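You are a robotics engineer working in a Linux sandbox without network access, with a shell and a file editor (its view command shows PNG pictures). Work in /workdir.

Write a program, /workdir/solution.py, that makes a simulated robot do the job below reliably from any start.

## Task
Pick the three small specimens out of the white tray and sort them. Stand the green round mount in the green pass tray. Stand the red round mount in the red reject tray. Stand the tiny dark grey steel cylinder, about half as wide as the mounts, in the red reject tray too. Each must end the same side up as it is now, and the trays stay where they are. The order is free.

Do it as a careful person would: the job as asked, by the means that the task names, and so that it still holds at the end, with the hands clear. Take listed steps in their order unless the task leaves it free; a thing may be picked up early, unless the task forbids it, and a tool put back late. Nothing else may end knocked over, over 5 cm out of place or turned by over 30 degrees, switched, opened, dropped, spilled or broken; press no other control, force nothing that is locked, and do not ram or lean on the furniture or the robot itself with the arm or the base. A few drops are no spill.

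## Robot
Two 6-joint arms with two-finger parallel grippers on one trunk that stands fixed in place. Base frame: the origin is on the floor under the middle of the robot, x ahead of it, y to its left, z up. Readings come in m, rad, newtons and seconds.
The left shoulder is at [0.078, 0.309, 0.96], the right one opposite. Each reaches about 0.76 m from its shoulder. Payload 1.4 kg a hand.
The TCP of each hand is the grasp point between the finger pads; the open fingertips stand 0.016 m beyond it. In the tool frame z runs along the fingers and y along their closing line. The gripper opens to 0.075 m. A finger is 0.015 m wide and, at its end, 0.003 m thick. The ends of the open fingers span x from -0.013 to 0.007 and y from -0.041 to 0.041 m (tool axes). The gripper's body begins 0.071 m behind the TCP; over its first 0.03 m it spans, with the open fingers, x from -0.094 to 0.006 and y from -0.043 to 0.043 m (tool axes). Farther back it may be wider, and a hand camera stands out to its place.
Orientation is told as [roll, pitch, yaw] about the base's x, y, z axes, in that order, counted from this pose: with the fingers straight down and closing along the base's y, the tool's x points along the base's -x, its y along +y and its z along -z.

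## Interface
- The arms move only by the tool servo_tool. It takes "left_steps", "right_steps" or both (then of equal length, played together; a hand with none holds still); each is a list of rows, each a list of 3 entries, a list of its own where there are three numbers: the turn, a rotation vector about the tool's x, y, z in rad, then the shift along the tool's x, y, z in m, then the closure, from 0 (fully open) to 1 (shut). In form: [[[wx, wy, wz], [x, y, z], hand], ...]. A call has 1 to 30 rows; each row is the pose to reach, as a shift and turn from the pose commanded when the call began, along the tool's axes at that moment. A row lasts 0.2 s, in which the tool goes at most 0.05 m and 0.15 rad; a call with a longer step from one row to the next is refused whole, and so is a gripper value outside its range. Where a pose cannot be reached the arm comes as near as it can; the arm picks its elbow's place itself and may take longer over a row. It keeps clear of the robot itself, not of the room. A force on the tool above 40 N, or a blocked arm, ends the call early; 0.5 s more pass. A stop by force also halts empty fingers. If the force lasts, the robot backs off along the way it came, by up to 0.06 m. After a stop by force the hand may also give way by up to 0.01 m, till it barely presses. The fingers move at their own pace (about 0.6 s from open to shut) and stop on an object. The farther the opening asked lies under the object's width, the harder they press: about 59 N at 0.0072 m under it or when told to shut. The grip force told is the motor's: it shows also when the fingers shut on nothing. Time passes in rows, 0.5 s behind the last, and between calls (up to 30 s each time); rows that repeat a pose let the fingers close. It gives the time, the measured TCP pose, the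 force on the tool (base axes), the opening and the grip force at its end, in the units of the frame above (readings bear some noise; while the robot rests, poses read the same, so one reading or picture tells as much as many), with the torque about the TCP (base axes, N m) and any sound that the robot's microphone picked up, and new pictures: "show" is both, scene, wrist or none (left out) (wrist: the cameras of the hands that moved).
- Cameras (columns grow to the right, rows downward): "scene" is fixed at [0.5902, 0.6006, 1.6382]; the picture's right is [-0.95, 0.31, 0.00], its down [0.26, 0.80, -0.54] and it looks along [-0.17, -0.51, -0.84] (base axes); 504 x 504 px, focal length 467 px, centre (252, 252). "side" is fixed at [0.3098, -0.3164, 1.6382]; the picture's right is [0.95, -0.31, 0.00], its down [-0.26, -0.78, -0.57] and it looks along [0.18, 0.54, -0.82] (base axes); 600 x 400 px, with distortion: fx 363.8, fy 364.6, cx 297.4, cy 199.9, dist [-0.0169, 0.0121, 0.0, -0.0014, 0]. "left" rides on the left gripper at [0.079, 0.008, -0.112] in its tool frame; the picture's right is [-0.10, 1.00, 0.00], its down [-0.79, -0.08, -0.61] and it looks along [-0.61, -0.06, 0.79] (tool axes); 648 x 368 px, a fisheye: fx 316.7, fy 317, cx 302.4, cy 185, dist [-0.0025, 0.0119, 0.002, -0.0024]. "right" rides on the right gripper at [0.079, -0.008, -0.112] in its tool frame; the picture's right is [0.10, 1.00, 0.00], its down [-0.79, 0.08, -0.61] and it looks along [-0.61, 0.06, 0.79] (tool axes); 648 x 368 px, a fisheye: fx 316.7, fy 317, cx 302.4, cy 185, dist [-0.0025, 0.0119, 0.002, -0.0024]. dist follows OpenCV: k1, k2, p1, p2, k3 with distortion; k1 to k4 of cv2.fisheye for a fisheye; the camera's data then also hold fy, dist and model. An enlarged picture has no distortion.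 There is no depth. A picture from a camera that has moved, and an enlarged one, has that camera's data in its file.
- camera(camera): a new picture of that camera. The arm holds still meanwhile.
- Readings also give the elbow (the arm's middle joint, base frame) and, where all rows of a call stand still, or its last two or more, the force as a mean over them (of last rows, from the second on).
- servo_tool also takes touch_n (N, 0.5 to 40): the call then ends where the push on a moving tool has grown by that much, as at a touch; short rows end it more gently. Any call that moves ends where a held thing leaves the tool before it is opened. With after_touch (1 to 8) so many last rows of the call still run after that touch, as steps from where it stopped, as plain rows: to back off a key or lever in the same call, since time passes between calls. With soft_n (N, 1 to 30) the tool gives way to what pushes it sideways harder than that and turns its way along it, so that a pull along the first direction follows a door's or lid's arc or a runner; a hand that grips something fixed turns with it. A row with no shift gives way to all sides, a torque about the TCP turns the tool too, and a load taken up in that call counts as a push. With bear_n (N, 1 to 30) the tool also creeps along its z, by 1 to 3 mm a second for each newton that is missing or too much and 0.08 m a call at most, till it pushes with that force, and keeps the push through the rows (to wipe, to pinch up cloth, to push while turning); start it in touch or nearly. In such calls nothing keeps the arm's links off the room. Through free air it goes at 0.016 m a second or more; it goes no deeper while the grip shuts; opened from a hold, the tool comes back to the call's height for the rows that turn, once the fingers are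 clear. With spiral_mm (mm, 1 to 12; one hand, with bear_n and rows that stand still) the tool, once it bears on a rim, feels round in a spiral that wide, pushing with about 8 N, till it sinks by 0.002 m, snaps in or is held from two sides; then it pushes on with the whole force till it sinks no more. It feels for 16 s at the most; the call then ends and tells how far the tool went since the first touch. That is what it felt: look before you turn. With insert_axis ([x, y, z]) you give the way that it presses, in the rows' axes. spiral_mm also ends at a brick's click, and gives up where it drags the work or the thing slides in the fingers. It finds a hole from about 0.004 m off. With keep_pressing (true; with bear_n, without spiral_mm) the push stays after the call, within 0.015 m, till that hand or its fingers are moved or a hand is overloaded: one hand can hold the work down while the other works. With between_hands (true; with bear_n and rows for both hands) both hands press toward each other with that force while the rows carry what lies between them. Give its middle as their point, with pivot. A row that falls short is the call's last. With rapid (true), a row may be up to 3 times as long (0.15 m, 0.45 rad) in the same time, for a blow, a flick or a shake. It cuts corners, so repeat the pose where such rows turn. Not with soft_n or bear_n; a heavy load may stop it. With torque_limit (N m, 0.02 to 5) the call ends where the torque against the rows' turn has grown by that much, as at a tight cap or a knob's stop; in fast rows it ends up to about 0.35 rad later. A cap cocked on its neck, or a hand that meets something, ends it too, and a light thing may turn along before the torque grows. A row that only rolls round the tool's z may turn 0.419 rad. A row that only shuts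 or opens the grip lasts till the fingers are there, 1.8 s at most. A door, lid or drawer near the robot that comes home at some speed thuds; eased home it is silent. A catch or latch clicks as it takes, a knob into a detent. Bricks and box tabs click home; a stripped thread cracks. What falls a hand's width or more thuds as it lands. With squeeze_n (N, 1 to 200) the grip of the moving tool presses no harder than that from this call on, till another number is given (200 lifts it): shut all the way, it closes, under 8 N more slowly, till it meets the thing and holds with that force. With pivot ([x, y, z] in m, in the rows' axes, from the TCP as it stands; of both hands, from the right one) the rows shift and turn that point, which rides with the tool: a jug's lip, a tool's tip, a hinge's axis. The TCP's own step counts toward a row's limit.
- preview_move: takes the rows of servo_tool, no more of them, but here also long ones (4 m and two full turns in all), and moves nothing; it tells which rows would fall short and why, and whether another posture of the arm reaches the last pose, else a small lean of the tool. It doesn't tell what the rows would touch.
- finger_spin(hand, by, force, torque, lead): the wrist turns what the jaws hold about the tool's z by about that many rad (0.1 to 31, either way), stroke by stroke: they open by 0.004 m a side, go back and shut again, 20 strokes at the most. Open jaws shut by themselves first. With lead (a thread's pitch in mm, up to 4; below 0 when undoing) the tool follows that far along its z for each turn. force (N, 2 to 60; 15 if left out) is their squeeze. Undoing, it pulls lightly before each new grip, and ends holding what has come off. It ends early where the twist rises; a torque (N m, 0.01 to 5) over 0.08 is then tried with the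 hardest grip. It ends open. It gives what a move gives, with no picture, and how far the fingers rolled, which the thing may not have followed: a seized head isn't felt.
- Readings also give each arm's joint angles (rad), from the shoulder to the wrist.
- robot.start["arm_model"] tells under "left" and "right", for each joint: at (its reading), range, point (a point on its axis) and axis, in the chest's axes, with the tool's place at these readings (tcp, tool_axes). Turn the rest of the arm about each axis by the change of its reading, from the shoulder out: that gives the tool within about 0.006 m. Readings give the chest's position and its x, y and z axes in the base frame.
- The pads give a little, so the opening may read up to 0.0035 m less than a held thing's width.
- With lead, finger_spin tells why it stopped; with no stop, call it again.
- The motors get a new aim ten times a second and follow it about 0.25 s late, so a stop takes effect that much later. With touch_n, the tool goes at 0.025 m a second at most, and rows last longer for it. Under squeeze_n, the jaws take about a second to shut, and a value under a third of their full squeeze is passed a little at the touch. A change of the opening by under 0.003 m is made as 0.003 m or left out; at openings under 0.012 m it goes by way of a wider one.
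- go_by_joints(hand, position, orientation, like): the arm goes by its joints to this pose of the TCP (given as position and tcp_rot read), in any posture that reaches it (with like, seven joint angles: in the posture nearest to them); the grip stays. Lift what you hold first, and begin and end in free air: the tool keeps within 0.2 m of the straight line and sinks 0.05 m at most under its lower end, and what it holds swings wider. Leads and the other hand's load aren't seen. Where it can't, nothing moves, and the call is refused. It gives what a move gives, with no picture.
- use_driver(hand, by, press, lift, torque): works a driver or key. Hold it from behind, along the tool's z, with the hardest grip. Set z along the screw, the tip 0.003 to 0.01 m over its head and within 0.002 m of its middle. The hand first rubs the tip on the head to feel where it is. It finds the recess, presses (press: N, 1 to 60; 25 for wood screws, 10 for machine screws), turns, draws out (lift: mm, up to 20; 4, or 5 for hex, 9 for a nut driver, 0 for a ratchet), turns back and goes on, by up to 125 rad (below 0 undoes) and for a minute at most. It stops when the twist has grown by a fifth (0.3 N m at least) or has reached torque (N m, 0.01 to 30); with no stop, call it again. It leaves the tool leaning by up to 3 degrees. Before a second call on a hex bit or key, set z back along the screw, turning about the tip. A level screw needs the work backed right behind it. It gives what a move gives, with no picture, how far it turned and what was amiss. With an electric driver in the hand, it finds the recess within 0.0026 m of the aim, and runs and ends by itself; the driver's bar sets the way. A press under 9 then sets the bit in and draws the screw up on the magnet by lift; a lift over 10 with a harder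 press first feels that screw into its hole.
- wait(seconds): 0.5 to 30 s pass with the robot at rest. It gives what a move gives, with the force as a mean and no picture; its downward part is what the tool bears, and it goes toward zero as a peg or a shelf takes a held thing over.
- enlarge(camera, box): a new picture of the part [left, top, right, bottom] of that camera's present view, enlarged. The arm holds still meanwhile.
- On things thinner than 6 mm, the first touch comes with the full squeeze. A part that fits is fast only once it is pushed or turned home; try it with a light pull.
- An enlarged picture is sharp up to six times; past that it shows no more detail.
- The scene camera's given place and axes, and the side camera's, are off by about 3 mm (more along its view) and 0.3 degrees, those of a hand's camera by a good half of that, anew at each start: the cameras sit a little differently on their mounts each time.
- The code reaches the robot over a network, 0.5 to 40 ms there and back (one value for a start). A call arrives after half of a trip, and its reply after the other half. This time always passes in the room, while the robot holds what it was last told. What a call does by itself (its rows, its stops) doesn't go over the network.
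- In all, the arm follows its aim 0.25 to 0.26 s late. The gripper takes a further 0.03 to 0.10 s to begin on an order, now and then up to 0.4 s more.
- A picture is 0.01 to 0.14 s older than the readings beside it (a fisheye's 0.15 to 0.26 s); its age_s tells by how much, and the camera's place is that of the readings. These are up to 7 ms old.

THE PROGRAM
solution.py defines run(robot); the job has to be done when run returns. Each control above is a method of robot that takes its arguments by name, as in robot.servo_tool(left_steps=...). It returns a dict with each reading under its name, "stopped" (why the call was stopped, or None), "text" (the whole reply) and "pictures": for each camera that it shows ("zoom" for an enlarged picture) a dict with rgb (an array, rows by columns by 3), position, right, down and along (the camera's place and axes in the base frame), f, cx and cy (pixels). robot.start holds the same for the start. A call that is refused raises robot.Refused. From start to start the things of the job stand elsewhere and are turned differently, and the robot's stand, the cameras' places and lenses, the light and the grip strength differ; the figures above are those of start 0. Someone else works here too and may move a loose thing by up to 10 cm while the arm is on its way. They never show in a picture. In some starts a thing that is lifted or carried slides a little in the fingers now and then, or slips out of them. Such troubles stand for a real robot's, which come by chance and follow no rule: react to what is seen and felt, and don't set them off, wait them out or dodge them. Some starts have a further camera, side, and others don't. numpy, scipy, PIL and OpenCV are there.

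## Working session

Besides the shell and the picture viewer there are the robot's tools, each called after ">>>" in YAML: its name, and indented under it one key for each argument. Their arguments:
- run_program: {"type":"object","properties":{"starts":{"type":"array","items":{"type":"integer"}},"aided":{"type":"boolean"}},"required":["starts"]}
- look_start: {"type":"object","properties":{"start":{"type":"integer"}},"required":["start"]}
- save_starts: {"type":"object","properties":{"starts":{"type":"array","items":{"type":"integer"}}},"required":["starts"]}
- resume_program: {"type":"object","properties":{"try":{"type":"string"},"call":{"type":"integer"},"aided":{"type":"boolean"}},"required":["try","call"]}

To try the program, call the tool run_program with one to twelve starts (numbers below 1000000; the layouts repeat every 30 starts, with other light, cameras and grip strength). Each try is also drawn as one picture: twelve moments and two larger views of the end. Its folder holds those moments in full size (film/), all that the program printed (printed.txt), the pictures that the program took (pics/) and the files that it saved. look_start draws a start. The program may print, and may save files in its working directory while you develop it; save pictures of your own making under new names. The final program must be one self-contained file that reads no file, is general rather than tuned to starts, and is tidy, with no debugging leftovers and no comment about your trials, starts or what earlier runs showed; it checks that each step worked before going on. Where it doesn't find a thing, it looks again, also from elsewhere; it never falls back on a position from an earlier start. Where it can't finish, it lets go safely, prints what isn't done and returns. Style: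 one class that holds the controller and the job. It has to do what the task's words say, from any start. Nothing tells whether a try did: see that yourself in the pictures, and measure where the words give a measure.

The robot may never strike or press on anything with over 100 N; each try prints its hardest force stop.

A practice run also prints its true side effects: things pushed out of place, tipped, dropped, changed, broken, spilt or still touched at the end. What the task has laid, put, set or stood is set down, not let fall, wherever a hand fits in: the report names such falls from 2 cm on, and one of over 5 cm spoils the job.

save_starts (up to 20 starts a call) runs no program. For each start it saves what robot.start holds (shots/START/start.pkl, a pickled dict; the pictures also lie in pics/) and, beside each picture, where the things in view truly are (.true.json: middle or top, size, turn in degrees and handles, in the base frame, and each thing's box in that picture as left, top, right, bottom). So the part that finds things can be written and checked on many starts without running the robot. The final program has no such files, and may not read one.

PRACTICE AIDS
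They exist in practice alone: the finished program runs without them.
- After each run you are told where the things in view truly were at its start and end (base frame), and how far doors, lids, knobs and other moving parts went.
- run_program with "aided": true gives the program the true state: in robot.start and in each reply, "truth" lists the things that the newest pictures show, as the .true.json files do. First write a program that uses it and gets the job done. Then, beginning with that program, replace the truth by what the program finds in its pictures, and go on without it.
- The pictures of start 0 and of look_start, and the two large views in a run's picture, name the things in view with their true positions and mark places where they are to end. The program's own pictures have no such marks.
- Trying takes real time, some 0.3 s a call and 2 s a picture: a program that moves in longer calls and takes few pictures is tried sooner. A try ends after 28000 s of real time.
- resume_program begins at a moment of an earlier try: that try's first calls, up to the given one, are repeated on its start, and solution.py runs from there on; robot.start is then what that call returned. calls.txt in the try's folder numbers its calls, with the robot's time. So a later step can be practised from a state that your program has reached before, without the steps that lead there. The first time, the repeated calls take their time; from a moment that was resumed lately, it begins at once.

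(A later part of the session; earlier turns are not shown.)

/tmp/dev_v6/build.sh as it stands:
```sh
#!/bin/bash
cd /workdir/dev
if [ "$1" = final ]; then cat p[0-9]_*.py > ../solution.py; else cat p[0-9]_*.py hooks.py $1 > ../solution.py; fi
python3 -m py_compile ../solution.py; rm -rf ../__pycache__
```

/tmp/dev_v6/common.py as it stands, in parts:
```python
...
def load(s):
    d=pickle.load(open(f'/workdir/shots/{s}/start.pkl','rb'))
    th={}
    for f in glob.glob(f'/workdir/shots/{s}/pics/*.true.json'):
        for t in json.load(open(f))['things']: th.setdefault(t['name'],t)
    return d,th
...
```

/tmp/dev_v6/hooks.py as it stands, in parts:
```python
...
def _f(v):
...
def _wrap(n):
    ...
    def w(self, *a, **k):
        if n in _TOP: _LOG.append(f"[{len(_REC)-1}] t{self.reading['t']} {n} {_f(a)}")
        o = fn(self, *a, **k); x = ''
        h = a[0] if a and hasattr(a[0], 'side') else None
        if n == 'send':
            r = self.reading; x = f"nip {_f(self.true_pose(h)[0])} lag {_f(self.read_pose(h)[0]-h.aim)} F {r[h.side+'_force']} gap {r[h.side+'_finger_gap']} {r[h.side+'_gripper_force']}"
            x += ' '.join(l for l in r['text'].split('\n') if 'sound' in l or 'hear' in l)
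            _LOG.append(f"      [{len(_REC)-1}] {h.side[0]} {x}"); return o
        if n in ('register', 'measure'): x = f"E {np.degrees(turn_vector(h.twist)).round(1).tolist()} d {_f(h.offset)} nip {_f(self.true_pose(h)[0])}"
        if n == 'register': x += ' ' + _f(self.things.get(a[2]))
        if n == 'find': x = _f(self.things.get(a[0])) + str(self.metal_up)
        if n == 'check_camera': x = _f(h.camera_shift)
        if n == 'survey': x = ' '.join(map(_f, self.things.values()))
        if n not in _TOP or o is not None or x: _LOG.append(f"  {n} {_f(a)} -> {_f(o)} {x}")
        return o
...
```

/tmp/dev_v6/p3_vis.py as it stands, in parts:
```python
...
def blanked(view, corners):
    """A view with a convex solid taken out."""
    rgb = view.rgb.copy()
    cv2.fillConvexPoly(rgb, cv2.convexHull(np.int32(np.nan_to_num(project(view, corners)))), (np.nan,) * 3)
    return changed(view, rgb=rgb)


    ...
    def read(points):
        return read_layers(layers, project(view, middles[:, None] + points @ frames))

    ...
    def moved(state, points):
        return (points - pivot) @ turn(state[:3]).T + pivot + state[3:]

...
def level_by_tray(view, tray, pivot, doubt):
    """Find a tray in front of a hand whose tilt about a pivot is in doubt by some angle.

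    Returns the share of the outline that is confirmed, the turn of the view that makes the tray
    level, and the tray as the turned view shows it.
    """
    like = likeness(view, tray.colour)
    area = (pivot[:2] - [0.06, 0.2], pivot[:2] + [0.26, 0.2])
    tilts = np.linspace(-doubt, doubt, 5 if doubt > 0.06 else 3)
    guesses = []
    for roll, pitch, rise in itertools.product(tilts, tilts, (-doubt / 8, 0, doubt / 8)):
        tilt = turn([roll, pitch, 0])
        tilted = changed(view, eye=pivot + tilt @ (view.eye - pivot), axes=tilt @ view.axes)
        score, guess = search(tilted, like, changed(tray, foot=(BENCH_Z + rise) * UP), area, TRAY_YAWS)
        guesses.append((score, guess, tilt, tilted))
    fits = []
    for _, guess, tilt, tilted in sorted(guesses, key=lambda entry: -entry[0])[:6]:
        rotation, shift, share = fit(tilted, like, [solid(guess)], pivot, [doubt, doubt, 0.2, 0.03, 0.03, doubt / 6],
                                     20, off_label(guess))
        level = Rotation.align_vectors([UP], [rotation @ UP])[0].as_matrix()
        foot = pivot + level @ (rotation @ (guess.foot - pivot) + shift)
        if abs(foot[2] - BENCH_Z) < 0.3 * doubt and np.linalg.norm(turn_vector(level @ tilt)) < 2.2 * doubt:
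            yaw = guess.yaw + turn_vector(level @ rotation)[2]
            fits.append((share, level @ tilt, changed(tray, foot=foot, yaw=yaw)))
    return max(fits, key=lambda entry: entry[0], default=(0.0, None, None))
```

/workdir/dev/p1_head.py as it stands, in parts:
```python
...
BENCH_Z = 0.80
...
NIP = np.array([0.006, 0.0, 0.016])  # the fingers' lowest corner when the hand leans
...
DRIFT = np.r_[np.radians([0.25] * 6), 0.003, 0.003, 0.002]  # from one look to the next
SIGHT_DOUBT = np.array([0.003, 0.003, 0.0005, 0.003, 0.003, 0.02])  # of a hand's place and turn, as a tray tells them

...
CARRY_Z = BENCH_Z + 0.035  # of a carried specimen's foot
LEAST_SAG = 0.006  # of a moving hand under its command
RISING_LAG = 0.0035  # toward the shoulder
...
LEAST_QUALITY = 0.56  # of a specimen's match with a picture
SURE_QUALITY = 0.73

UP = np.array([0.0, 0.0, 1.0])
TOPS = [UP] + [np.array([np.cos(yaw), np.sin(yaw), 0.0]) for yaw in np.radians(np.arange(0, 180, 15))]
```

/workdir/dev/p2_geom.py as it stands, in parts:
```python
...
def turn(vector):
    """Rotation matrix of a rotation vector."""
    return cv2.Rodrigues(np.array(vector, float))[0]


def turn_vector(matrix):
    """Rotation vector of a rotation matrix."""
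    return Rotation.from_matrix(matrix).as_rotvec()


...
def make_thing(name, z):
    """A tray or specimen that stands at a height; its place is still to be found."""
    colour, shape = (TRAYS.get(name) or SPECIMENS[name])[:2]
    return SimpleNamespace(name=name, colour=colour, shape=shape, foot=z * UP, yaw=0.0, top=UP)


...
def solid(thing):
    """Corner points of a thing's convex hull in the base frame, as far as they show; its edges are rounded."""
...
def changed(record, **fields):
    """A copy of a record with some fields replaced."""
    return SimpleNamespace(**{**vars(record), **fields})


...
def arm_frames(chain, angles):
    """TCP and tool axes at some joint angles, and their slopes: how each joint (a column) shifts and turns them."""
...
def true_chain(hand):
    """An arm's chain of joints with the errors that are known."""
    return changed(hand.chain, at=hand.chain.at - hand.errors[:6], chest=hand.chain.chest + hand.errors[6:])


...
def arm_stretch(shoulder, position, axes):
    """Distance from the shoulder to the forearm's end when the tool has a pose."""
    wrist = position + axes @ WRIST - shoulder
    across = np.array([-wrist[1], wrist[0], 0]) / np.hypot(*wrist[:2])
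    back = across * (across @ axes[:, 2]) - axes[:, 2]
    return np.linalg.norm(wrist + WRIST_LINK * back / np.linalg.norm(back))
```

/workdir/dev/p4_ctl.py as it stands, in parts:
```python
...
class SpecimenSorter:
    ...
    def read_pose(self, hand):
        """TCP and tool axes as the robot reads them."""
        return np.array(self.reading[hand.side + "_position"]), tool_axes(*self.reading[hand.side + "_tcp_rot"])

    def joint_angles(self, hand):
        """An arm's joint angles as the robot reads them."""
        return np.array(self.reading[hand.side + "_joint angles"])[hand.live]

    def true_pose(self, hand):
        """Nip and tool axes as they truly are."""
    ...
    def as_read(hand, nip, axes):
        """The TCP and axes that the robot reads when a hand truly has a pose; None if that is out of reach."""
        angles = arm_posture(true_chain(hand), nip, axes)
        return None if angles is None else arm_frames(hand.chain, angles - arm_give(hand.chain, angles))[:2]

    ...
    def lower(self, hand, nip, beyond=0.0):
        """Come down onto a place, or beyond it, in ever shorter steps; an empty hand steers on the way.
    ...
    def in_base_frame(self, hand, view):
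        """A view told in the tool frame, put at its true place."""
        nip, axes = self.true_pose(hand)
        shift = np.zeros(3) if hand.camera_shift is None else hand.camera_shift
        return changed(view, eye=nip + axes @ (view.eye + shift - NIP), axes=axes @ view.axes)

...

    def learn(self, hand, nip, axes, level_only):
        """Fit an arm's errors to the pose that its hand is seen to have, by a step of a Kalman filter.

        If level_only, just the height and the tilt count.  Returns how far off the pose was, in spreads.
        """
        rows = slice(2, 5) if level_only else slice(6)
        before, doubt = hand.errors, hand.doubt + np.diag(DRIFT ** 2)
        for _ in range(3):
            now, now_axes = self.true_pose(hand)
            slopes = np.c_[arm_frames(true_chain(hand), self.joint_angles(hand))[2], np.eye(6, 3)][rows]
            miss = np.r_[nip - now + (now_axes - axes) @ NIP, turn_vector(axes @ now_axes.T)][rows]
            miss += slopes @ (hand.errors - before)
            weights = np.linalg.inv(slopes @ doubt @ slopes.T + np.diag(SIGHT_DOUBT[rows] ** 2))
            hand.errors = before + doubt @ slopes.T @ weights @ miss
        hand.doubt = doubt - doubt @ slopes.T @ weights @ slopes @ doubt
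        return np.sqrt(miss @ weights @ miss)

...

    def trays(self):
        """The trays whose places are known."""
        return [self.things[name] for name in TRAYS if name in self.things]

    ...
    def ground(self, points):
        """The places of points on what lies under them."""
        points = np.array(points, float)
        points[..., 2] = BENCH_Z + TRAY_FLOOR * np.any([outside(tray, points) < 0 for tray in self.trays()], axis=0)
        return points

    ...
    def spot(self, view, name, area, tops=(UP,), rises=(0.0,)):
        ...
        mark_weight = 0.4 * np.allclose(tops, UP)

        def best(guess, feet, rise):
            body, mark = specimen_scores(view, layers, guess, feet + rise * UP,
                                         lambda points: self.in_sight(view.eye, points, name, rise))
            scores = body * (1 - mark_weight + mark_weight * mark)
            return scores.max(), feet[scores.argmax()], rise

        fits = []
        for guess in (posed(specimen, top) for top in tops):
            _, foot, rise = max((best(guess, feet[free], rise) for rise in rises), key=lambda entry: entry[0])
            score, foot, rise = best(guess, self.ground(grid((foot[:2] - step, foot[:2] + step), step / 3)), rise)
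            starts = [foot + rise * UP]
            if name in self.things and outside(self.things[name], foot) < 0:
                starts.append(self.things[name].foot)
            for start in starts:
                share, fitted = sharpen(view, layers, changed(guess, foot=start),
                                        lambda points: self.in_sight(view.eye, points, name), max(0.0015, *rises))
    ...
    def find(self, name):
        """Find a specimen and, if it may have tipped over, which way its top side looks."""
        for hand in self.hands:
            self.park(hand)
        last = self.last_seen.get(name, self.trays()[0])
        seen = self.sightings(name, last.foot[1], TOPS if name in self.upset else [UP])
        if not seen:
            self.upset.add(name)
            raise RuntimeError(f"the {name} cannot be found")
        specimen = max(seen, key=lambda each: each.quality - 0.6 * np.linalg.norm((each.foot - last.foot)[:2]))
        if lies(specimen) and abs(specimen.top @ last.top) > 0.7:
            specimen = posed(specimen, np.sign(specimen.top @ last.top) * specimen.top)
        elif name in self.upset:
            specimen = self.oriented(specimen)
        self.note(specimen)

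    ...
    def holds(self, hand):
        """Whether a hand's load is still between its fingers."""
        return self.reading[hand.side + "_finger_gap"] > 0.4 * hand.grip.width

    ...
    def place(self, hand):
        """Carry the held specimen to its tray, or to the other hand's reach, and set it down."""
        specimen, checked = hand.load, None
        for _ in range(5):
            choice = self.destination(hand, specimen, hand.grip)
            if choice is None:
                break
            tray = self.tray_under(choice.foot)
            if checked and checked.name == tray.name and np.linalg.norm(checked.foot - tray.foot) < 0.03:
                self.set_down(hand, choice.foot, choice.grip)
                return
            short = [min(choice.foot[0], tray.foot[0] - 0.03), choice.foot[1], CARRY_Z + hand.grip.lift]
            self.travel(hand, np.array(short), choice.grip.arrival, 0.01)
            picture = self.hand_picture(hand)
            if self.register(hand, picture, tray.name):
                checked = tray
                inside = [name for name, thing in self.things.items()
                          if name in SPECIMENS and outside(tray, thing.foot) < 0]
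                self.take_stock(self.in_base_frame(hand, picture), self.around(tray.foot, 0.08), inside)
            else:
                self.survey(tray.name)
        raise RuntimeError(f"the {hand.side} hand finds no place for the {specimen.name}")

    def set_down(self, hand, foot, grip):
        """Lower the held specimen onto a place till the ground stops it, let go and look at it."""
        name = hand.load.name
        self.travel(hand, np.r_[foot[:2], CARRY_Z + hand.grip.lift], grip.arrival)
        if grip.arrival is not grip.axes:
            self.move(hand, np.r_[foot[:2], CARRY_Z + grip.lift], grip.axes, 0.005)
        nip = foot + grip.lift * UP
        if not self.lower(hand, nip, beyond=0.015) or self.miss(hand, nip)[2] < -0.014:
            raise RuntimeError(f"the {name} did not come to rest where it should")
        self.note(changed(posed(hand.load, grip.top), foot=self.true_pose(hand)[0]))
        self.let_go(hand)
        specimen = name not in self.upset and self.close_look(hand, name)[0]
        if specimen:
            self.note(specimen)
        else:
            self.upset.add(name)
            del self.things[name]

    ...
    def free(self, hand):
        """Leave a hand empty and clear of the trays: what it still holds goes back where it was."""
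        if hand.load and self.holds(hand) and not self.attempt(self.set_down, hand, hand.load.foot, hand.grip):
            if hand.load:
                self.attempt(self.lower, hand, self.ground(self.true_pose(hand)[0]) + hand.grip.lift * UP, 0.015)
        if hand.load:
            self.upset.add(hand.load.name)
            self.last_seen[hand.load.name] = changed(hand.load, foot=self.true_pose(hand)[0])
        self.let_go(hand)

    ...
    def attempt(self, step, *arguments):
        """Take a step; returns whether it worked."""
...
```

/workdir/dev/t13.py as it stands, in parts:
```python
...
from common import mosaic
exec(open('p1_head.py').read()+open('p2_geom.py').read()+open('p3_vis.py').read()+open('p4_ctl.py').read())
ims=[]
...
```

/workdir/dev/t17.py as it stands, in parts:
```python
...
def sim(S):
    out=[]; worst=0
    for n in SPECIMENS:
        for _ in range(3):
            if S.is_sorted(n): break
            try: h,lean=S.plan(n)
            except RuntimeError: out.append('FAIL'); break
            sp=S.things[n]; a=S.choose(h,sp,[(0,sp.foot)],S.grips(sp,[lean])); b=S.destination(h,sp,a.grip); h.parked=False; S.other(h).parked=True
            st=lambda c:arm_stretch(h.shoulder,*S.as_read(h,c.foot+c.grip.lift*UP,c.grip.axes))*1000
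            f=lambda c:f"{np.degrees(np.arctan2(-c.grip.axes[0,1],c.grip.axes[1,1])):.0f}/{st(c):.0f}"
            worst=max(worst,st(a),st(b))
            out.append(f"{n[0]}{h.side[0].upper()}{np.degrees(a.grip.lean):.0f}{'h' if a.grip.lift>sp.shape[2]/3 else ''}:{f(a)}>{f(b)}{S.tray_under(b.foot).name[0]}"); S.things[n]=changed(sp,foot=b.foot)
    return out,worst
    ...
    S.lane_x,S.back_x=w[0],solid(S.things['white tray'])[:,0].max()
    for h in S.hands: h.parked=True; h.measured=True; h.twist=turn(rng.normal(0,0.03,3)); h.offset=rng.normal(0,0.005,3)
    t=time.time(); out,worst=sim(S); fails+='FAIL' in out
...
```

```bash
cd /workdir/dev; python3 - <<'E'
def sub(f,a,b,n=1):
    s=open(f).read(); assert s.count(a)==n,(f,a,s.count(a)); open(f,'w').write(s.replace(a,b))
f='p3_vis.py'
sub(f,'''    Returns the share of the outline that is confirmed, the turn of the view that makes the tray
    level, and the tray as the turned view shows it.
''','''    Returns some sightings.  Each holds the share of the outline that is confirmed, the turn of the
    view that makes the tray level, and the tray as the turned view shows it.
''')
sub(f,"    fits = []\n    for _, guess, tilt, tilted","    sightings = []\n    for _, guess, tilt, tilted")
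sub(f,'''            fits.append((share, level @ tilt, changed(tray, foot=foot, yaw=yaw)))
    return max(fits, key=lambda entry: entry[0], default=(0.0, None, None))
''','''            sightings.append(SimpleNamespace(share=share, level=level @ tilt, tray=changed(tray, foot=foot, yaw=yaw)))
    return sightings


def matched(sighting, known, pivot, doubt):
    """A sighting of a tray with the true place and turn of its pivot, how uncertain these are, and its trust.

    The tray lies level on the bench, which gives tilt and height.  If it is about where it is known
    to be, it gives the rest too, and a poorer fit will do; otherwise it has been moved.
    """
    tray, noise = sighting.tray, SIGHT_DOUBT * (11 - 10 * sighting.share)
    if known:
        swing = (known.yaw - tray.yaw + np.pi / 2) % np.pi - np.pi / 2
        place = known.foot - turn(swing * UP) @ (tray.foot - pivot)
        if abs(swing) < 2.3 * doubt and np.linalg.norm((place - pivot)[:2]) < 0.45 * doubt:
            return changed(sighting, place=place, turn=turn(swing * UP) @ sighting.level, noise=noise,
                           trust=sighting.share + 0.3)
    return changed(sighting, place=pivot + (BENCH_Z - tray.foot[2]) * UP, turn=sighting.level,
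                   noise=noise + [1, 1, 0, 0, 0, 1], trust=sighting.share)
''')
f='p4_ctl.py'
s=open(f).read(); i=s.index("    def learn(self"); j=s.index("    def trays(self)")
s=s[:i]+'''    def learn(self, hand, nip, axes, noise):
        """Fit an arm's errors to the pose that its hand is seen to have, by a step of a Kalman filter."""
        before, doubt = hand.errors, hand.doubt + np.diag(DRIFT ** 2)
        for _ in range(3):
            now, now_axes = self.true_pose(hand)
            miss = np.r_[nip - now + (now_axes - axes) @ NIP, turn_vector(axes @ now_axes.T)]
            slopes = np.c_[arm_frames(true_chain(hand), self.joint_angles(hand))[2], np.eye(6, 3)]
            gain = doubt @ slopes.T @ np.linalg.inv(slopes @ doubt @ slopes.T + np.diag(noise ** 2))
            hand.errors = before + gain @ (miss + slopes @ (hand.errors - before))
        hand.doubt, hand.measured = doubt - gain @ slopes @ doubt, True

    @staticmethod
    def correct_height(hand, rise):
        """Take it that a hand stands higher, by some rise, than was reckoned."""
        hand.errors[8] += rise
        hand.doubt[8, 8] += rise ** 2

    def register(self, hand, picture, name):
        """Find a tray in a hand's picture, and learn from it how the hand truly stands; returns whether it is seen."""
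        nip, axes = self.true_pose(hand)
        view = self.in_base_frame(hand, picture)
        if hand.load:
            view = blanked(view, nip + 1.3 * (solid(hand.load) - hand.load.foot - hand.grip.lift * UP))
        doubts = np.radians([3, 6] if hand.measured else [6])
        for doubt in doubts:
            sightings = [matched(sighting, self.things.get(name), nip, doubts[0])
                         for sighting in level_by_tray(view, make_thing(name, BENCH_Z), nip, doubt)]
            best = max(sightings, key=lambda sighting: sighting.trust, default=None)
            if best and best.trust > LEAST_TRUST:
                self.learn(hand, best.place, best.turn @ axes, best.noise)
                true_nip, true_axes = self.true_pose(hand)
                swing = turn_vector(true_axes @ (best.level @ axes).T)[2]
                foot = true_nip + turn(swing * UP) @ (best.tray.foot - nip)
                self.things[name] = changed(best.tray, foot=np.r_[foot[:2], BENCH_Z], yaw=best.tray.yaw + swing)
                return True
        return False

'''+s[j:]
open(f,'w').write(s)
sub('p1_head.py','SURE_QUALITY = 0.73\n','SURE_QUALITY = 0.73\nLEAST_TRUST = 0.85  # of a tray\'s match\n')
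sub('p1_head.py','[0.003, 0.003, 0.0005, 0.003, 0.003, 0.02])  # of a hand\'s place and turn, as a tray tells them','[0.003, 0.003, 0.0004, 0.003, 0.003, 0.02])  # of a hand\'s place and turn, as a tray tells them')
sub(f,'''        specimen, checked = hand.load, None
        for _ in range(5):
''','''        specimen, checked = hand.load, None
        for _ in range(7):
''')
sub(f,'''                self.set_down(hand, choice.foot, choice.grip)
                return
            short =''','''                if self.set_down(hand, choice.foot, choice.grip):
                    return
            checked = None
            short =''')
sub(f,'''        """Lower the held specimen onto a place till the ground stops it, let go and look at it."""
''','''        """Lower the held specimen onto a place, let go and look at it; returns whether the ground was met there."""
''')
sub(f,'''        if not self.lower(hand, nip, beyond=0.015) or self.miss(hand, nip)[2] < -0.014:
            raise RuntimeError(f"the {name} did not come to rest where it should")
''','''        if not self.lower(hand, nip, beyond=FEEL_BEYOND):
            return False
        early = -self.miss(hand, nip)[2]
        if early > 0.012:  # The hand may be lower than reckoned, and has to clear the walls when it leaves.
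            self.correct_height(hand, -early)
            return False
''')
sub(f,'''            self.upset.add(name)
            del self.things[name]

    def let_go''','''            self.upset.add(name)
            del self.things[name]
        return True

    def let_go''')
sub(f,'''        if hand.load and self.holds(hand) and not self.attempt(self.set_down, hand, hand.load.foot, hand.grip):
            if hand.load:
                self.attempt(self.lower, hand, self.ground(self.true_pose(hand)[0]) + hand.grip.lift * UP, 0.015)
''','''        if hand.load and self.holds(hand):
            self.attempt(self.set_down, hand, hand.load.foot, hand.grip)
        if hand.load and self.holds(hand):
            self.attempt(self.lower, hand, self.ground(self.true_pose(hand)[0]) + hand.grip.lift * UP, FEEL_BEYOND)
''')
sub('p1_head.py','LEAST_SAG =','FEEL_BEYOND = 0.02  # how far under its reckoned height the ground is felt for\nLEAST_SAG =')
sub('hooks.py','''x = f"E {np.degrees(turn_vector(h.twist)).round(1).tolist()} d {_f(h.offset)} nip {_f(self.true_pose(h)[0])}"''','''x = f"E {np.degrees(turn_vector(self.true_pose(h)[1]@self.read_pose(h)[1].T)).round(1).tolist()} d {_f(self.true_pose(h)[0]-self.true_pose(h)[1]@NIP-self.read_pose(h)[0])} nip {_f(self.true_pose(h)[0])} was {_f(was[0]-self.true_pose(h)[0])} {np.degrees(np.linalg.norm(turn_vector(was[1]@self.true_pose(h)[1].T))):.1f}"''')
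sub('hooks.py',"        o = fn(self, *a, **k); x = ''\n","        if n in ('register', 'measure'): was = self.true_pose(a[0])\n        o = fn(self, *a, **k); x = ''\n")
sub('t17.py',"h.twist=turn(rng.normal(0,0.03,3)); h.offset=rng.normal(0,0.005,3)","h.errors=h.errors+0.7*rng.multivariate_normal(np.zeros(9),h.doubt)")
sub('t17.py',"arm_stretch(h.shoulder,*S.as_read(h,c.foot+c.grip.lift*UP,c.grip.axes))","arm_stretch(h.shoulder,*S.as_read(h,c.foot+c.grip.lift*UP,c.grip.axes))")
E
sed -n '/def place(self/,/def let_go/p' p4_ctl.py; ./build.sh; awk 'length>120{print FILENAME": "FNR}' p?_*.py; python3 t17.py | head -32
```

```text
    def place(self, hand):
        """Carry the held specimen to its tray, or to the other hand's reach, and set it down."""
        specimen, checked = hand.load, None
        for _ in range(7):
            choice = self.destination(hand, specimen, hand.grip)
            if choice is None:
                break
            tray = self.tray_under(choice.foot)
            if checked and checked.name == tray.name and np.linalg.norm(checked.foot - tray.foot) < 0.03:
                if self.set_down(hand, choice.foot, choice.grip):
                    return
            checked = None
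            short = [min(choice.foot[0], tray.foot[0] - 0.03), choice.foot[1], CARRY_Z + hand.grip.lift]
            self.travel(hand, np.array(short), choice.grip.arrival, 0.01)
            picture = self.hand_picture(hand)
            if self.register(hand, picture, tray.name):
                checked = tray
                inside = [name for name, thing in self.things.items()
                          if name in SPECIMENS and outside(tray, thing.foot) < 0]
                self.take_stock(self.in_base_frame(hand, picture), self.around(tray.foot, 0.08), inside)
            else:
                self.survey(tray.name)
        raise RuntimeError(f"the {hand.side} hand finds no place for the {specimen.name}")

    def set_down(self, hand, foot, grip):
        """Lower the held specimen onto a place, let go and look at it; returns whether the ground was met there."""
        name = hand.load.name
        self.travel(hand, np.r_[foot[:2], CARRY_Z + hand.grip.lift], grip.arrival)
        if grip.arrival is not grip.axes:
            self.move(hand, np.r_[foot[:2], CARRY_Z + grip.lift], grip.axes, 0.005)
        nip = foot + grip.lift * UP
        if not self.lower(hand, nip, beyond=FEEL_BEYOND):
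            return False
        early = -self.miss(hand, nip)[2]
        if early > 0.012:  # The hand may be lower than reckoned, and has to clear the walls when it leaves.
            self.correct_height(hand, -early)
            return False
        self.note(changed(posed(hand.load, grip.top), foot=self.true_pose(hand)[0]))
        self.let_go(hand)
        specimen = name not in self.upset and self.close_look(hand, name)[0]
        if specimen:
            self.note(specimen)
        else:
            self.upset.add(name)
            del self.things[name]
        return True

    def let_go(self, hand):
0 sL40:-0/357>-0/317r gL40:-45/452>-30/479g rL40:-0/412>-0/366r 0.3s
1 sR40:-0/469>-0/342r gR46:45/479>-0/334g rR46:15/497>-0/364r 1.2s
2 sR40:-0/405>-0/293r gR40:45/438>15/343g rR40:-0/472>-0/339r 0.5s
3 sL40:-0/345>-0/433r gL40:-45/330>-0/350w gR46:30/478>-0/305g rL40:-0/368>-0/446r 1.7s
4 sL40:-0/377>-0/465r gR40:45/436>15/342g rR40:-0/471>-0/338r 0.7s
5 sL40:-0/324>-0/393r gL40:-45/337>-0/321w gR46:45/503>-15/377g rL40:-0/356>-0/436r 1.3s
6 sL40:-0/314>-0/396r gR46:45/487>-0/288g rL40:-0/329>-0/443r 1.0s
7 sL40:-0/263>-0/372r gL46:-0/226>-45/474g rL40:-0/302>-0/413r 0.5s
8 sR40:-0/386>-0/271r gR40:-0/464>-15/353g rR40:-0/453>-0/315r 0.5s
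9 sL40:-0/306>-0/368r gL40:-45/362>-30/478g rL40:-0/350>-0/367r 0.3s
10 sR40:-0/397>-0/279r gR40:-0/477>-0/311g rR40:-0/465>-0/330r 0.5s
11 sR40:-0/370>-0/246r gR40:-0/446>-0/263g rR40:-0/438>-0/299r 0.5s
12 sL40:-0/262>-0/336r gL46:-0/226>-45/481g rL40:-0/301>-0/314r 0.5s
13 sL40:-0/257>-0/304r gL40:-45/323>-0/433g rL40:-0/302>-0/344r 0.3s
14 sR40:-0/402>-0/302r gR40:45/435>-0/280g rR40:-0/470>-0/286r 0.5s
15 sL40:-0/303>-0/372r gL40:-45/379>-15/475g rL40:-0/353>-0/410r 0.3s
16 sL40:-0/256>-0/306r gL40:-45/331>-30/465g rL40:-0/303>-0/311r 0.3s
17 sL40:-0/380>-0/433r gL46:-0/323>-45/485g rL40:-0/409>-0/472r 0.5s
18 sL40:-0/304>-0/343r gL40:-45/368>-0/472g rL40:-0/351>-0/367r 0.3s
19 sL40:-0/305>-0/330r gL40:-45/400>-0/414g rL40:-0/360>-0/354r 0.3s
```

>>> run_program:
  starts: [29,28,34,61,42,7]
  aided: true

```text
start 29: the program ran to its end; ended at 146 s after 128 calls; force stops 0; side effects: none; picture: runs/020_start29/film.png
truly, at the start (base frame, m): etched resin mount middle [0.423, 0.33, 0.814], turned -61.0 degrees; green pass tray middle [0.463, -0.211, 0.811], turned 143.0 degrees; polished resin mount middle [0.477, 0.278, 0.814], turned -101.0 degrees; red reject tray middle [0.443, 0.061, 0.811], turned -95.0 degrees; bolt section middle [0.43, 0.228, 0.809], turned 180.0 degrees; spectrometer power switch middle [0.515, -0.02, 0.885], turned to 0.0 degrees (shut 0.0, open 70.0); spectrometer setting sample middle [0.47, 0.598, 0.807], turned -100.0 degrees; spectrometer spark button middle [0.523, 0.2, 0.89], slid to -0.0 (shut 0.0, open 0.003); white mount tray middle [0.45, 0.278, 0.807], turned -90.0 degrees
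truly, at the end (base frame, m): etched resin mount middle [0.439, -0.196, 0.814], turned -91.0 degrees; green pass tray middle [0.463, -0.211, 0.811], turned 143.0 degrees; polished resin mount middle [0.443, 0.027, 0.814], turned -102.0 degrees; red reject tray middle [0.443, 0.061, 0.811], turned -94.0 degrees; bolt section middle [0.444, 0.078, 0.809], turned -179.0 degrees; steel test disc middle [0.443, -0.588, 0.811], turned -93.0 degrees; white mount tray middle [0.45, 0.278, 0.807], turned -90.0 degrees; spectrometer setting sample middle [0.47, 0.598, 0.807], turned -100.0 degrees; steel test disc middle [0.443, -0.65, 0.811], turned -109.0 degrees; steel test disc middle [0.497, -0.588, 0.811], turned -106.0 degrees; blue disc tray middle [0.47, -0.65, 0.807], turned -90.0 degrees; steel test disc middle [0.497, -0.65, 0.811], turned -110.0 degrees; micro tester power switch middle [0.595, -0.47, 0.858], turned to 0.0 degrees (shut 0.0, open 70.0); steel test disc middle [0.443, -0.712, 0.811], turned -90.0 degrees; micro tester start button middle [0.603, -0.38, 0.865], slid to -0.0 (shut 0.0, open 0.003); spectrometer spark button middle [0.523, 0.2, 0.89], slid to -0.0 (shut 0.0, open 0.003)
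truly, parts that move: spectrometer power switch turns from 0 (shut) to 70 (open) degrees: 0 at the start, 0 to 0 on the way, 0 at the end; spectrometer spark button slides from 0 (shut) to 3 (open) mm: -0 at the start, -0 to -0 on the way, -0 at the end; second hardness bench drawer slides from 0 (shut) to 380 (open) mm: 0 at the start, 0 to 0 on the way, 0 at the end; micro tester power switch turns from 0 (shut) to 70 (open) degrees: 0 at the start, 0 to 0 on the way, 0 at the end; micro tester start button slides from 0 (shut) to 3 (open) mm: -0 at the start, -0 to -0 on the way, -0 at the end; third hardness bench drawer slides from 0 (shut) to 380 (open) mm: 0 at the start, 0 to 0 on the way, 0 at the end

start 28: the program ran to its end; ended at 141 s after 117 calls; force stops 0; side effects: none; picture: runs/020_start28/film.png
truly, at the start (base frame, m): etched resin mount middle [0.423, 0.322, 0.814], turned -61.0 degrees; green pass tray middle [0.483, -0.218, 0.811], turned 97.0 degrees; polished resin mount middle [0.477, 0.27, 0.814], turned -101.0 degrees; red reject tray middle [0.471, 0.08, 0.811], turned 86.0 degrees; bolt section middle [0.43, 0.22, 0.809], turned 180.0 degrees; white mount tray middle [0.45, 0.27, 0.807], turned -90.0 degrees; spectrometer spark button middle [0.523, 0.15, 0.89], slid to -0.0 (shut 0.0, open 0.003); spectrometer power switch middle [0.515, -0.07, 0.885], turned to 0.0 degrees (shut 0.0, open 70.0); second hardness bench drawer middle [0.54, 0.26, 0.665], slid to 0.0 (shut 0.0, open 0.38); spectrometer setting sample middle [0.47, 0.59, 0.807], turned -100.0 degrees
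truly, at the end (base frame, m): etched resin mount middle [0.464, -0.189, 0.814], turned -61.0 degrees; green pass tray middle [0.483, -0.218, 0.811], turned 97.0 degrees; polished resin mount middle [0.47, 0.047, 0.814], turned -102.0 degrees; red reject tray middle [0.471, 0.08, 0.811], turned 86.0 degrees; bolt section middle [0.474, 0.096, 0.809], turned -180.0 degrees; spectrometer setting sample middle [0.47, 0.59, 0.807], turned -100.0 degrees; steel test disc middle [0.443, -0.638, 0.811], turned -93.0 degrees; white mount tray middle [0.45, 0.27, 0.807], turned -90.0 degrees; steel test disc middle [0.497, -0.638, 0.811], turned -106.0 degrees; micro tester start button middle [0.603, -0.43, 0.865], slid to -0.0 (shut 0.0, open 0.003); micro tester power switch middle [0.595, -0.52, 0.858], turned to 0.0 degrees (shut 0.0, open 70.0); steel test disc middle [0.443, -0.7, 0.811], turned -109.0 degrees; blue disc tray middle [0.47, -0.7, 0.807], turned -90.0 degrees; steel test disc middle [0.497, -0.7, 0.811], turned -110.0 degrees; steel test disc middle [0.443, -0.762, 0.811], turned -90.0 degrees; spectrometer spark button middle [0.523, 0.15, 0.89], slid to -0.0 (shut 0.0, open 0.003)
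truly, parts that move: spectrometer spark button slides from 0 (shut) to 3 (open) mm: -0 at the start, -0 to -0 on the way, -0 at the end; spectrometer power switch turns from 0 (shut) to 70 (open) degrees: 0 at the start, 0 to 0 on the way, 0 at the end; second hardness bench drawer slides from 0 (shut) to 380 (open) mm: 0 at the start, 0 to 0 on the way, 0 at the end; microscope picture button slides from 0 (shut) to 3 (open) mm: -0 at the start, -0 to -0 on the way, -0 at the end; micro tester start button slides from 0 (shut) to 3 (open) mm: -0 at the start, -0 to -0 on the way, -0 at the end; micro tester power switch turns from 0 (shut) to 70 (open) degrees: 0 at the start, 0 to 0 on the way, 0 at the end; third hardness bench drawer slides from 0 (shut) to 380 (open) mm: 0 at the start, 0 to 0 on the way, 0 at the end

start 34: the program ran to its end; ended at 159 s after 121 calls; force stops 0; side effects: none; picture: runs/020_start34/film.png
truly, at the start (base frame, m): etched resin mount middle [0.423, 0.119, 0.814], turned -61.0 degrees; green pass tray middle [0.504, -0.389, 0.811], turned 129.0 degrees; polished resin mount middle [0.477, 0.067, 0.814], turned -101.0 degrees; red reject tray middle [0.446, -0.113, 0.811], turned -13.0 degrees; bolt section middle [0.43, 0.017, 0.809], turned 180.0 degrees; white mount tray middle [0.45, 0.067, 0.807], turned -90.0 degrees; spectrometer spark button middle [0.523, 0.15, 0.89], slid to -0.0 (shut 0.0, open 0.003); spectrometer power switch middle [0.515, -0.07, 0.885], turned to 0.0 degrees (shut 0.0, open 70.0); spectrometer setting sample middle [0.47, 0.387, 0.807], turned -100.0 degrees; micro tester start button middle [0.603, -0.43, 0.865], slid to -0.0 (shut 0.0, open 0.003); second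 hardness bench drawer middle [0.54, 0.26, 0.665], slid to 0.0 (shut 0.0, open 0.38); third hardness bench drawer middle [0.54, -0.36, 0.665], slid to 0.0 (shut 0.0, open 0.38); micro tester power switch middle [0.595, -0.52, 0.858], turned to 0.0 degrees (shut 0.0, open 70.0)
truly, at the end (base frame, m): etched resin mount middle [0.509, -0.39, 0.814], turned -111.0 degrees; green pass tray middle [0.504, -0.389, 0.811], turned 129.0 degrees; polished resin mount middle [0.466, -0.122, 0.814], turned -101.0 degrees; red reject tray middle [0.446, -0.113, 0.811], turned -13.0 degrees; bolt section middle [0.416, -0.104, 0.809], turned 180.0 degrees; spectrometer setting sample middle [0.47, 0.387, 0.807], turned -100.0 degrees; steel test disc middle [0.443, -0.638, 0.811], turned -93.0 degrees; steel test disc middle [0.497, -0.638, 0.811], turned -106.0 degrees; steel test disc middle [0.443, -0.7, 0.811], turned -109.0 degrees; micro tester start button middle [0.603, -0.43, 0.865], slid to -0.0 (shut 0.0, open 0.003); micro tester power switch middle [0.595, -0.52, 0.858], turned to 0.0 degrees (shut 0.0, open 70.0); blue disc tray middle [0.47, -0.7, 0.807], turned -90.0 degrees; steel test disc middle [0.497, -0.7, 0.811], turned -110.0 degrees; spectrometer spark button middle [0.523, 0.15, 0.89], slid to -0.0 (shut 0.0, open 0.003); steel test disc middle [0.443, -0.762, 0.811], turned -90.0 degrees; steel test disc middle [0.497, -0.762, 0.811], turned -97.0 degrees
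truly, parts that move: spectrometer spark button slides from 0 (shut) to 3 (open) mm: -0 at the start, -0 to -0 on the way, -0 at the end; spectrometer power switch turns from 0 (shut) to 70 (open) degrees: 0 at the start, 0 to 0 on the way, 0 at the end; micro tester start button slides from 0 (shut) to 3 (open) mm: -0 at the start, -0 to -0 on the way, -0 at the end; second hardness bench drawer slides from 0 (shut) to 380 (open) mm: 0 at the start, 0 to 0 on the way, 0 at the end; third hardness bench drawer slides from 0 (shut) to 380 (open) mm: 0 at the start, 0 to 0 on the way, 0 at the end; micro tester power switch turns from 0 (shut) to 70 (open) degrees: 0 at the start, 0 to 0 on the way, 0 at the end; diamond plunger slides from 0 (shut) to 35 (open) mm: 0 at the start, 0 to 0 on the way, 0 at the end

start 61: the program ran to its end; ended at 146 s after 119 calls; force stops 0; side effects: none; picture: runs/020_start61/film.png
truly, at the start (base frame, m): etched resin mount middle [0.523, 0.117, 0.814], turned -61.0 degrees; green pass tray middle [0.532, -0.355, 0.811], turned -179.0 degrees; polished resin mount middle [0.577, 0.065, 0.814], turned -101.0 degrees; red reject tray middle [0.523, -0.167, 0.811], turned -175.0 degrees; bolt section middle [0.53, 0.015, 0.809], turned 180.0 degrees; spectrometer power switch middle [0.615, -0.07, 0.885], turned to 0.0 degrees (shut 0.0, open 70.0); spectrometer setting sample middle [0.57, 0.385, 0.807], turned -100.0 degrees; white mount tray middle [0.55, 0.065, 0.807], turned -90.0 degrees; micro tester start button middle [0.703, -0.43, 0.865], slid to -0.0 (shut 0.0, open 0.003)
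truly, at the end (base frame, m): etched resin mount middle [0.535, -0.358, 0.814], turned -105.0 degrees; green pass tray middle [0.532, -0.355, 0.811], turned -179.0 degrees; polished resin mount middle [0.544, -0.166, 0.814], turned -117.0 degrees; red reject tray middle [0.523, -0.167, 0.811], turned -175.0 degrees; bolt section middle [0.495, -0.168, 0.809], turned 180.0 degrees; spectrometer setting sample middle [0.57, 0.385, 0.807], turned -100.0 degrees; steel test disc middle [0.543, -0.638, 0.811], turned -93.0 degrees; steel test disc middle [0.543, -0.7, 0.811], turned -109.0 degrees; steel test disc middle [0.597, -0.638, 0.811], turned -106.0 degrees; blue disc tray middle [0.57, -0.7, 0.807], turned -90.0 degrees; micro tester start button middle [0.703, -0.43, 0.865], slid to -0.0 (shut 0.0, open 0.003)
truly, parts that move: spectrometer power switch turns from 0 (shut) to 70 (open) degrees: 0 at the start, 0 to 0 on the way, 0 at the end; micro tester start button slides from 0 (shut) to 3 (open) mm: -0 at the start, -0 to -0 on the way, -0 at the end; micro tester power switch turns from 0 (shut) to 70 (open) degrees: 0 at the start, 0 to 0 on the way, 0 at the end; spectrometer spark button slides from 0 (shut) to 3 (open) mm: -0 at the start, -0 to -0 on the way, -0 at the end; second hardness bench drawer slides from 0 (shut) to 380 (open) mm: 0 at the start, 0 to 0 on the way, 0 at the end; third hardness bench drawer slides from 0 (shut) to 380 (open) mm: 0 at the start, 0 to 0 on the way, 0 at the end; diamond plunger slides from 0 (shut) to 35 (open) mm: 0 at the start, 0 to 0 on the way, 0 at the end

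start 42: the program ran to its end; ended at 141 s after 129 calls; force stops 0; side effects: none; picture: runs/020_start42/film.png
truly, at the start (base frame, m): etched resin mount middle [0.423, 0.341, 0.814], turned -61.0 degrees; green pass tray middle [0.452, -0.204, 0.811], turned 32.0 degrees; polished resin mount middle [0.477, 0.289, 0.814], turned -101.0 degrees; red reject tray middle [0.435, 0.091, 0.811], turned 76.0 degrees; bolt section middle [0.43, 0.239, 0.809], turned 180.0 degrees; spectrometer power switch middle [0.515, -0.07, 0.885], turned to 0.0 degrees (shut 0.0, open 70.0); spectrometer spark button middle [0.523, 0.15, 0.89], slid to -0.0 (shut 0.0, open 0.003); spectrometer setting sample middle [0.47, 0.609, 0.807], turned -100.0 degrees; white mount tray middle [0.45, 0.289, 0.807], turned -90.0 degrees
truly, at the end (base frame, m): etched resin mount middle [0.446, -0.199, 0.814], turned -61.0 degrees; green pass tray middle [0.452, -0.204, 0.811], turned 32.0 degrees; polished resin mount middle [0.445, 0.107, 0.814], turned -101.0 degrees; red reject tray middle [0.435, 0.091, 0.811], turned 76.0 degrees; bolt section middle [0.428, 0.066, 0.809], turned 180.0 degrees; white mount tray middle [0.45, 0.289, 0.807], turned -90.0 degrees; steel test disc middle [0.443, -0.638, 0.811], turned -93.0 degrees; spectrometer setting sample middle [0.47, 0.609, 0.807], turned -100.0 degrees; steel test disc middle [0.497, -0.638, 0.811], turned -106.0 degrees; micro tester start button middle [0.603, -0.43, 0.865], slid to -0.0 (shut 0.0, open 0.003); micro tester power switch middle [0.595, -0.52, 0.858], turned to 0.0 degrees (shut 0.0, open 70.0); steel test disc middle [0.443, -0.7, 0.811], turned -109.0 degrees; blue disc tray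 middle [0.47, -0.7, 0.807], turned -90.0 degrees; steel test disc middle [0.497, -0.7, 0.811], turned -110.0 degrees; steel test disc middle [0.443, -0.762, 0.811], turned -90.0 degrees; spectrometer spark button middle [0.523, 0.15, 0.89], slid to -0.0 (shut 0.0, open 0.003)
truly, parts that move: spectrometer power switch turns from 0 (shut) to 70 (open) degrees: 0 at the start, 0 to 0 on the way, 0 at the end; spectrometer spark button slides from 0 (shut) to 3 (open) mm: -0 at the start, -0 to -0 on the way, -0 at the end; microscope picture button slides from 0 (shut) to 3 (open) mm: -0 at the start, -0 to -0 on the way, -0 at the end; micro tester start button slides from 0 (shut) to 3 (open) mm: -0 at the start, -0 to -0 on the way, -0 at the end; micro tester power switch turns from 0 (shut) to 70 (open) degrees: 0 at the start, 0 to 0 on the way, 0 at the end; second hardness bench drawer slides from 0 (shut) to 380 (open) mm: 0 at the start, 0 to 0 on the way, 0 at the end; third hardness bench drawer slides from 0 (shut) to 380 (open) mm: 0 at the start, 0 to 0 on the way, 0 at the end

start 7: the program ran to its end; ended at 211 s after 180 calls; force stops 0; side effects: none; picture: runs/020_start7/film.png
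truly, at the start (base frame, m): etched resin mount middle [0.423, 0.336, 0.814], turned -61.0 degrees; green pass tray middle [0.446, -0.21, 0.811], turned 129.0 degrees; polished resin mount middle [0.477, 0.284, 0.814], turned -101.0 degrees; red reject tray middle [0.435, 0.001, 0.811], turned 155.0 degrees; bolt section middle [0.43, 0.234, 0.809], turned 180.0 degrees; white mount tray middle [0.45, 0.284, 0.807], turned -90.0 degrees; spectrometer spark button middle [0.523, 0.2, 0.89], slid to -0.0 (shut 0.0, open 0.003); spectrometer power switch middle [0.515, -0.02, 0.885], turned to 0.0 degrees (shut 0.0, open 70.0); second hardness bench drawer middle [0.54, 0.31, 0.665], slid to 0.0 (shut 0.0, open 0.38); spectrometer setting sample middle [0.47, 0.604, 0.807], turned -100.0 degrees
truly, at the end (base frame, m): etched resin mount middle [0.437, -0.198, 0.814], turned -91.0 degrees; green pass tray middle [0.446, -0.21, 0.811], turned 129.0 degrees; polished resin mount middle [0.454, -0.021, 0.814], turned -101.0 degrees; red reject tray middle [0.435, 0.002, 0.811], turned 154.0 degrees; bolt section middle [0.417, 0.008, 0.809], turned 179.0 degrees; steel test disc middle [0.443, -0.588, 0.811], turned -93.0 degrees; white mount tray middle [0.45, 0.284, 0.807], turned -90.0 degrees; spectrometer setting sample middle [0.47, 0.604, 0.807], turned -100.0 degrees; steel test disc middle [0.443, -0.65, 0.811], turned -109.0 degrees; steel test disc middle [0.497, -0.588, 0.811], turned -106.0 degrees; blue disc tray middle [0.47, -0.65, 0.807], turned -90.0 degrees; steel test disc middle [0.497, -0.65, 0.811], turned -110.0 degrees; micro tester power switch middle [0.595, -0.47, 0.858], turned to 0.0 degrees (shut 0.0, open 70.0); steel test disc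 middle [0.443, -0.712, 0.811], turned -90.0 degrees; micro tester start button middle [0.603, -0.38, 0.865], slid to -0.0 (shut 0.0, open 0.003); spectrometer spark button middle [0.523, 0.2, 0.89], slid to -0.0 (shut 0.0, open 0.003)
truly, parts that move: spectrometer spark button slides from 0 (shut) to 3 (open) mm: -0 at the start, -0 to -0 on the way, -0 at the end; spectrometer power switch turns from 0 (shut) to 70 (open) degrees: 0 at the start, 0 to 0 on the way, 0 at the end; second hardness bench drawer slides from 0 (shut) to 380 (open) mm: 0 at the start, 0 to 0 on the way, 0 at the end; micro tester power switch turns from 0 (shut) to 70 (open) degrees: 0 at the start, 0 to 0 on the way, 0 at the end; micro tester start button slides from 0 (shut) to 3 (open) mm: -0 at the start, -0 to -0 on the way, -0 at the end; third hardness bench drawer slides from 0 (shut) to 380 (open) mm: 0 at the start, 0 to 0 on the way, 0 at the end
Trouble: the green mount is not where it was.
Trouble: the left hand was stopped (stopped in row 5 (left hand): the held thing left the tool; the commanded pose is now the measured one).
Trouble: the left hand was stopped (stopped in row 5 (left hand): the held thing left the tool; the commanded pose is now the measured one).
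```

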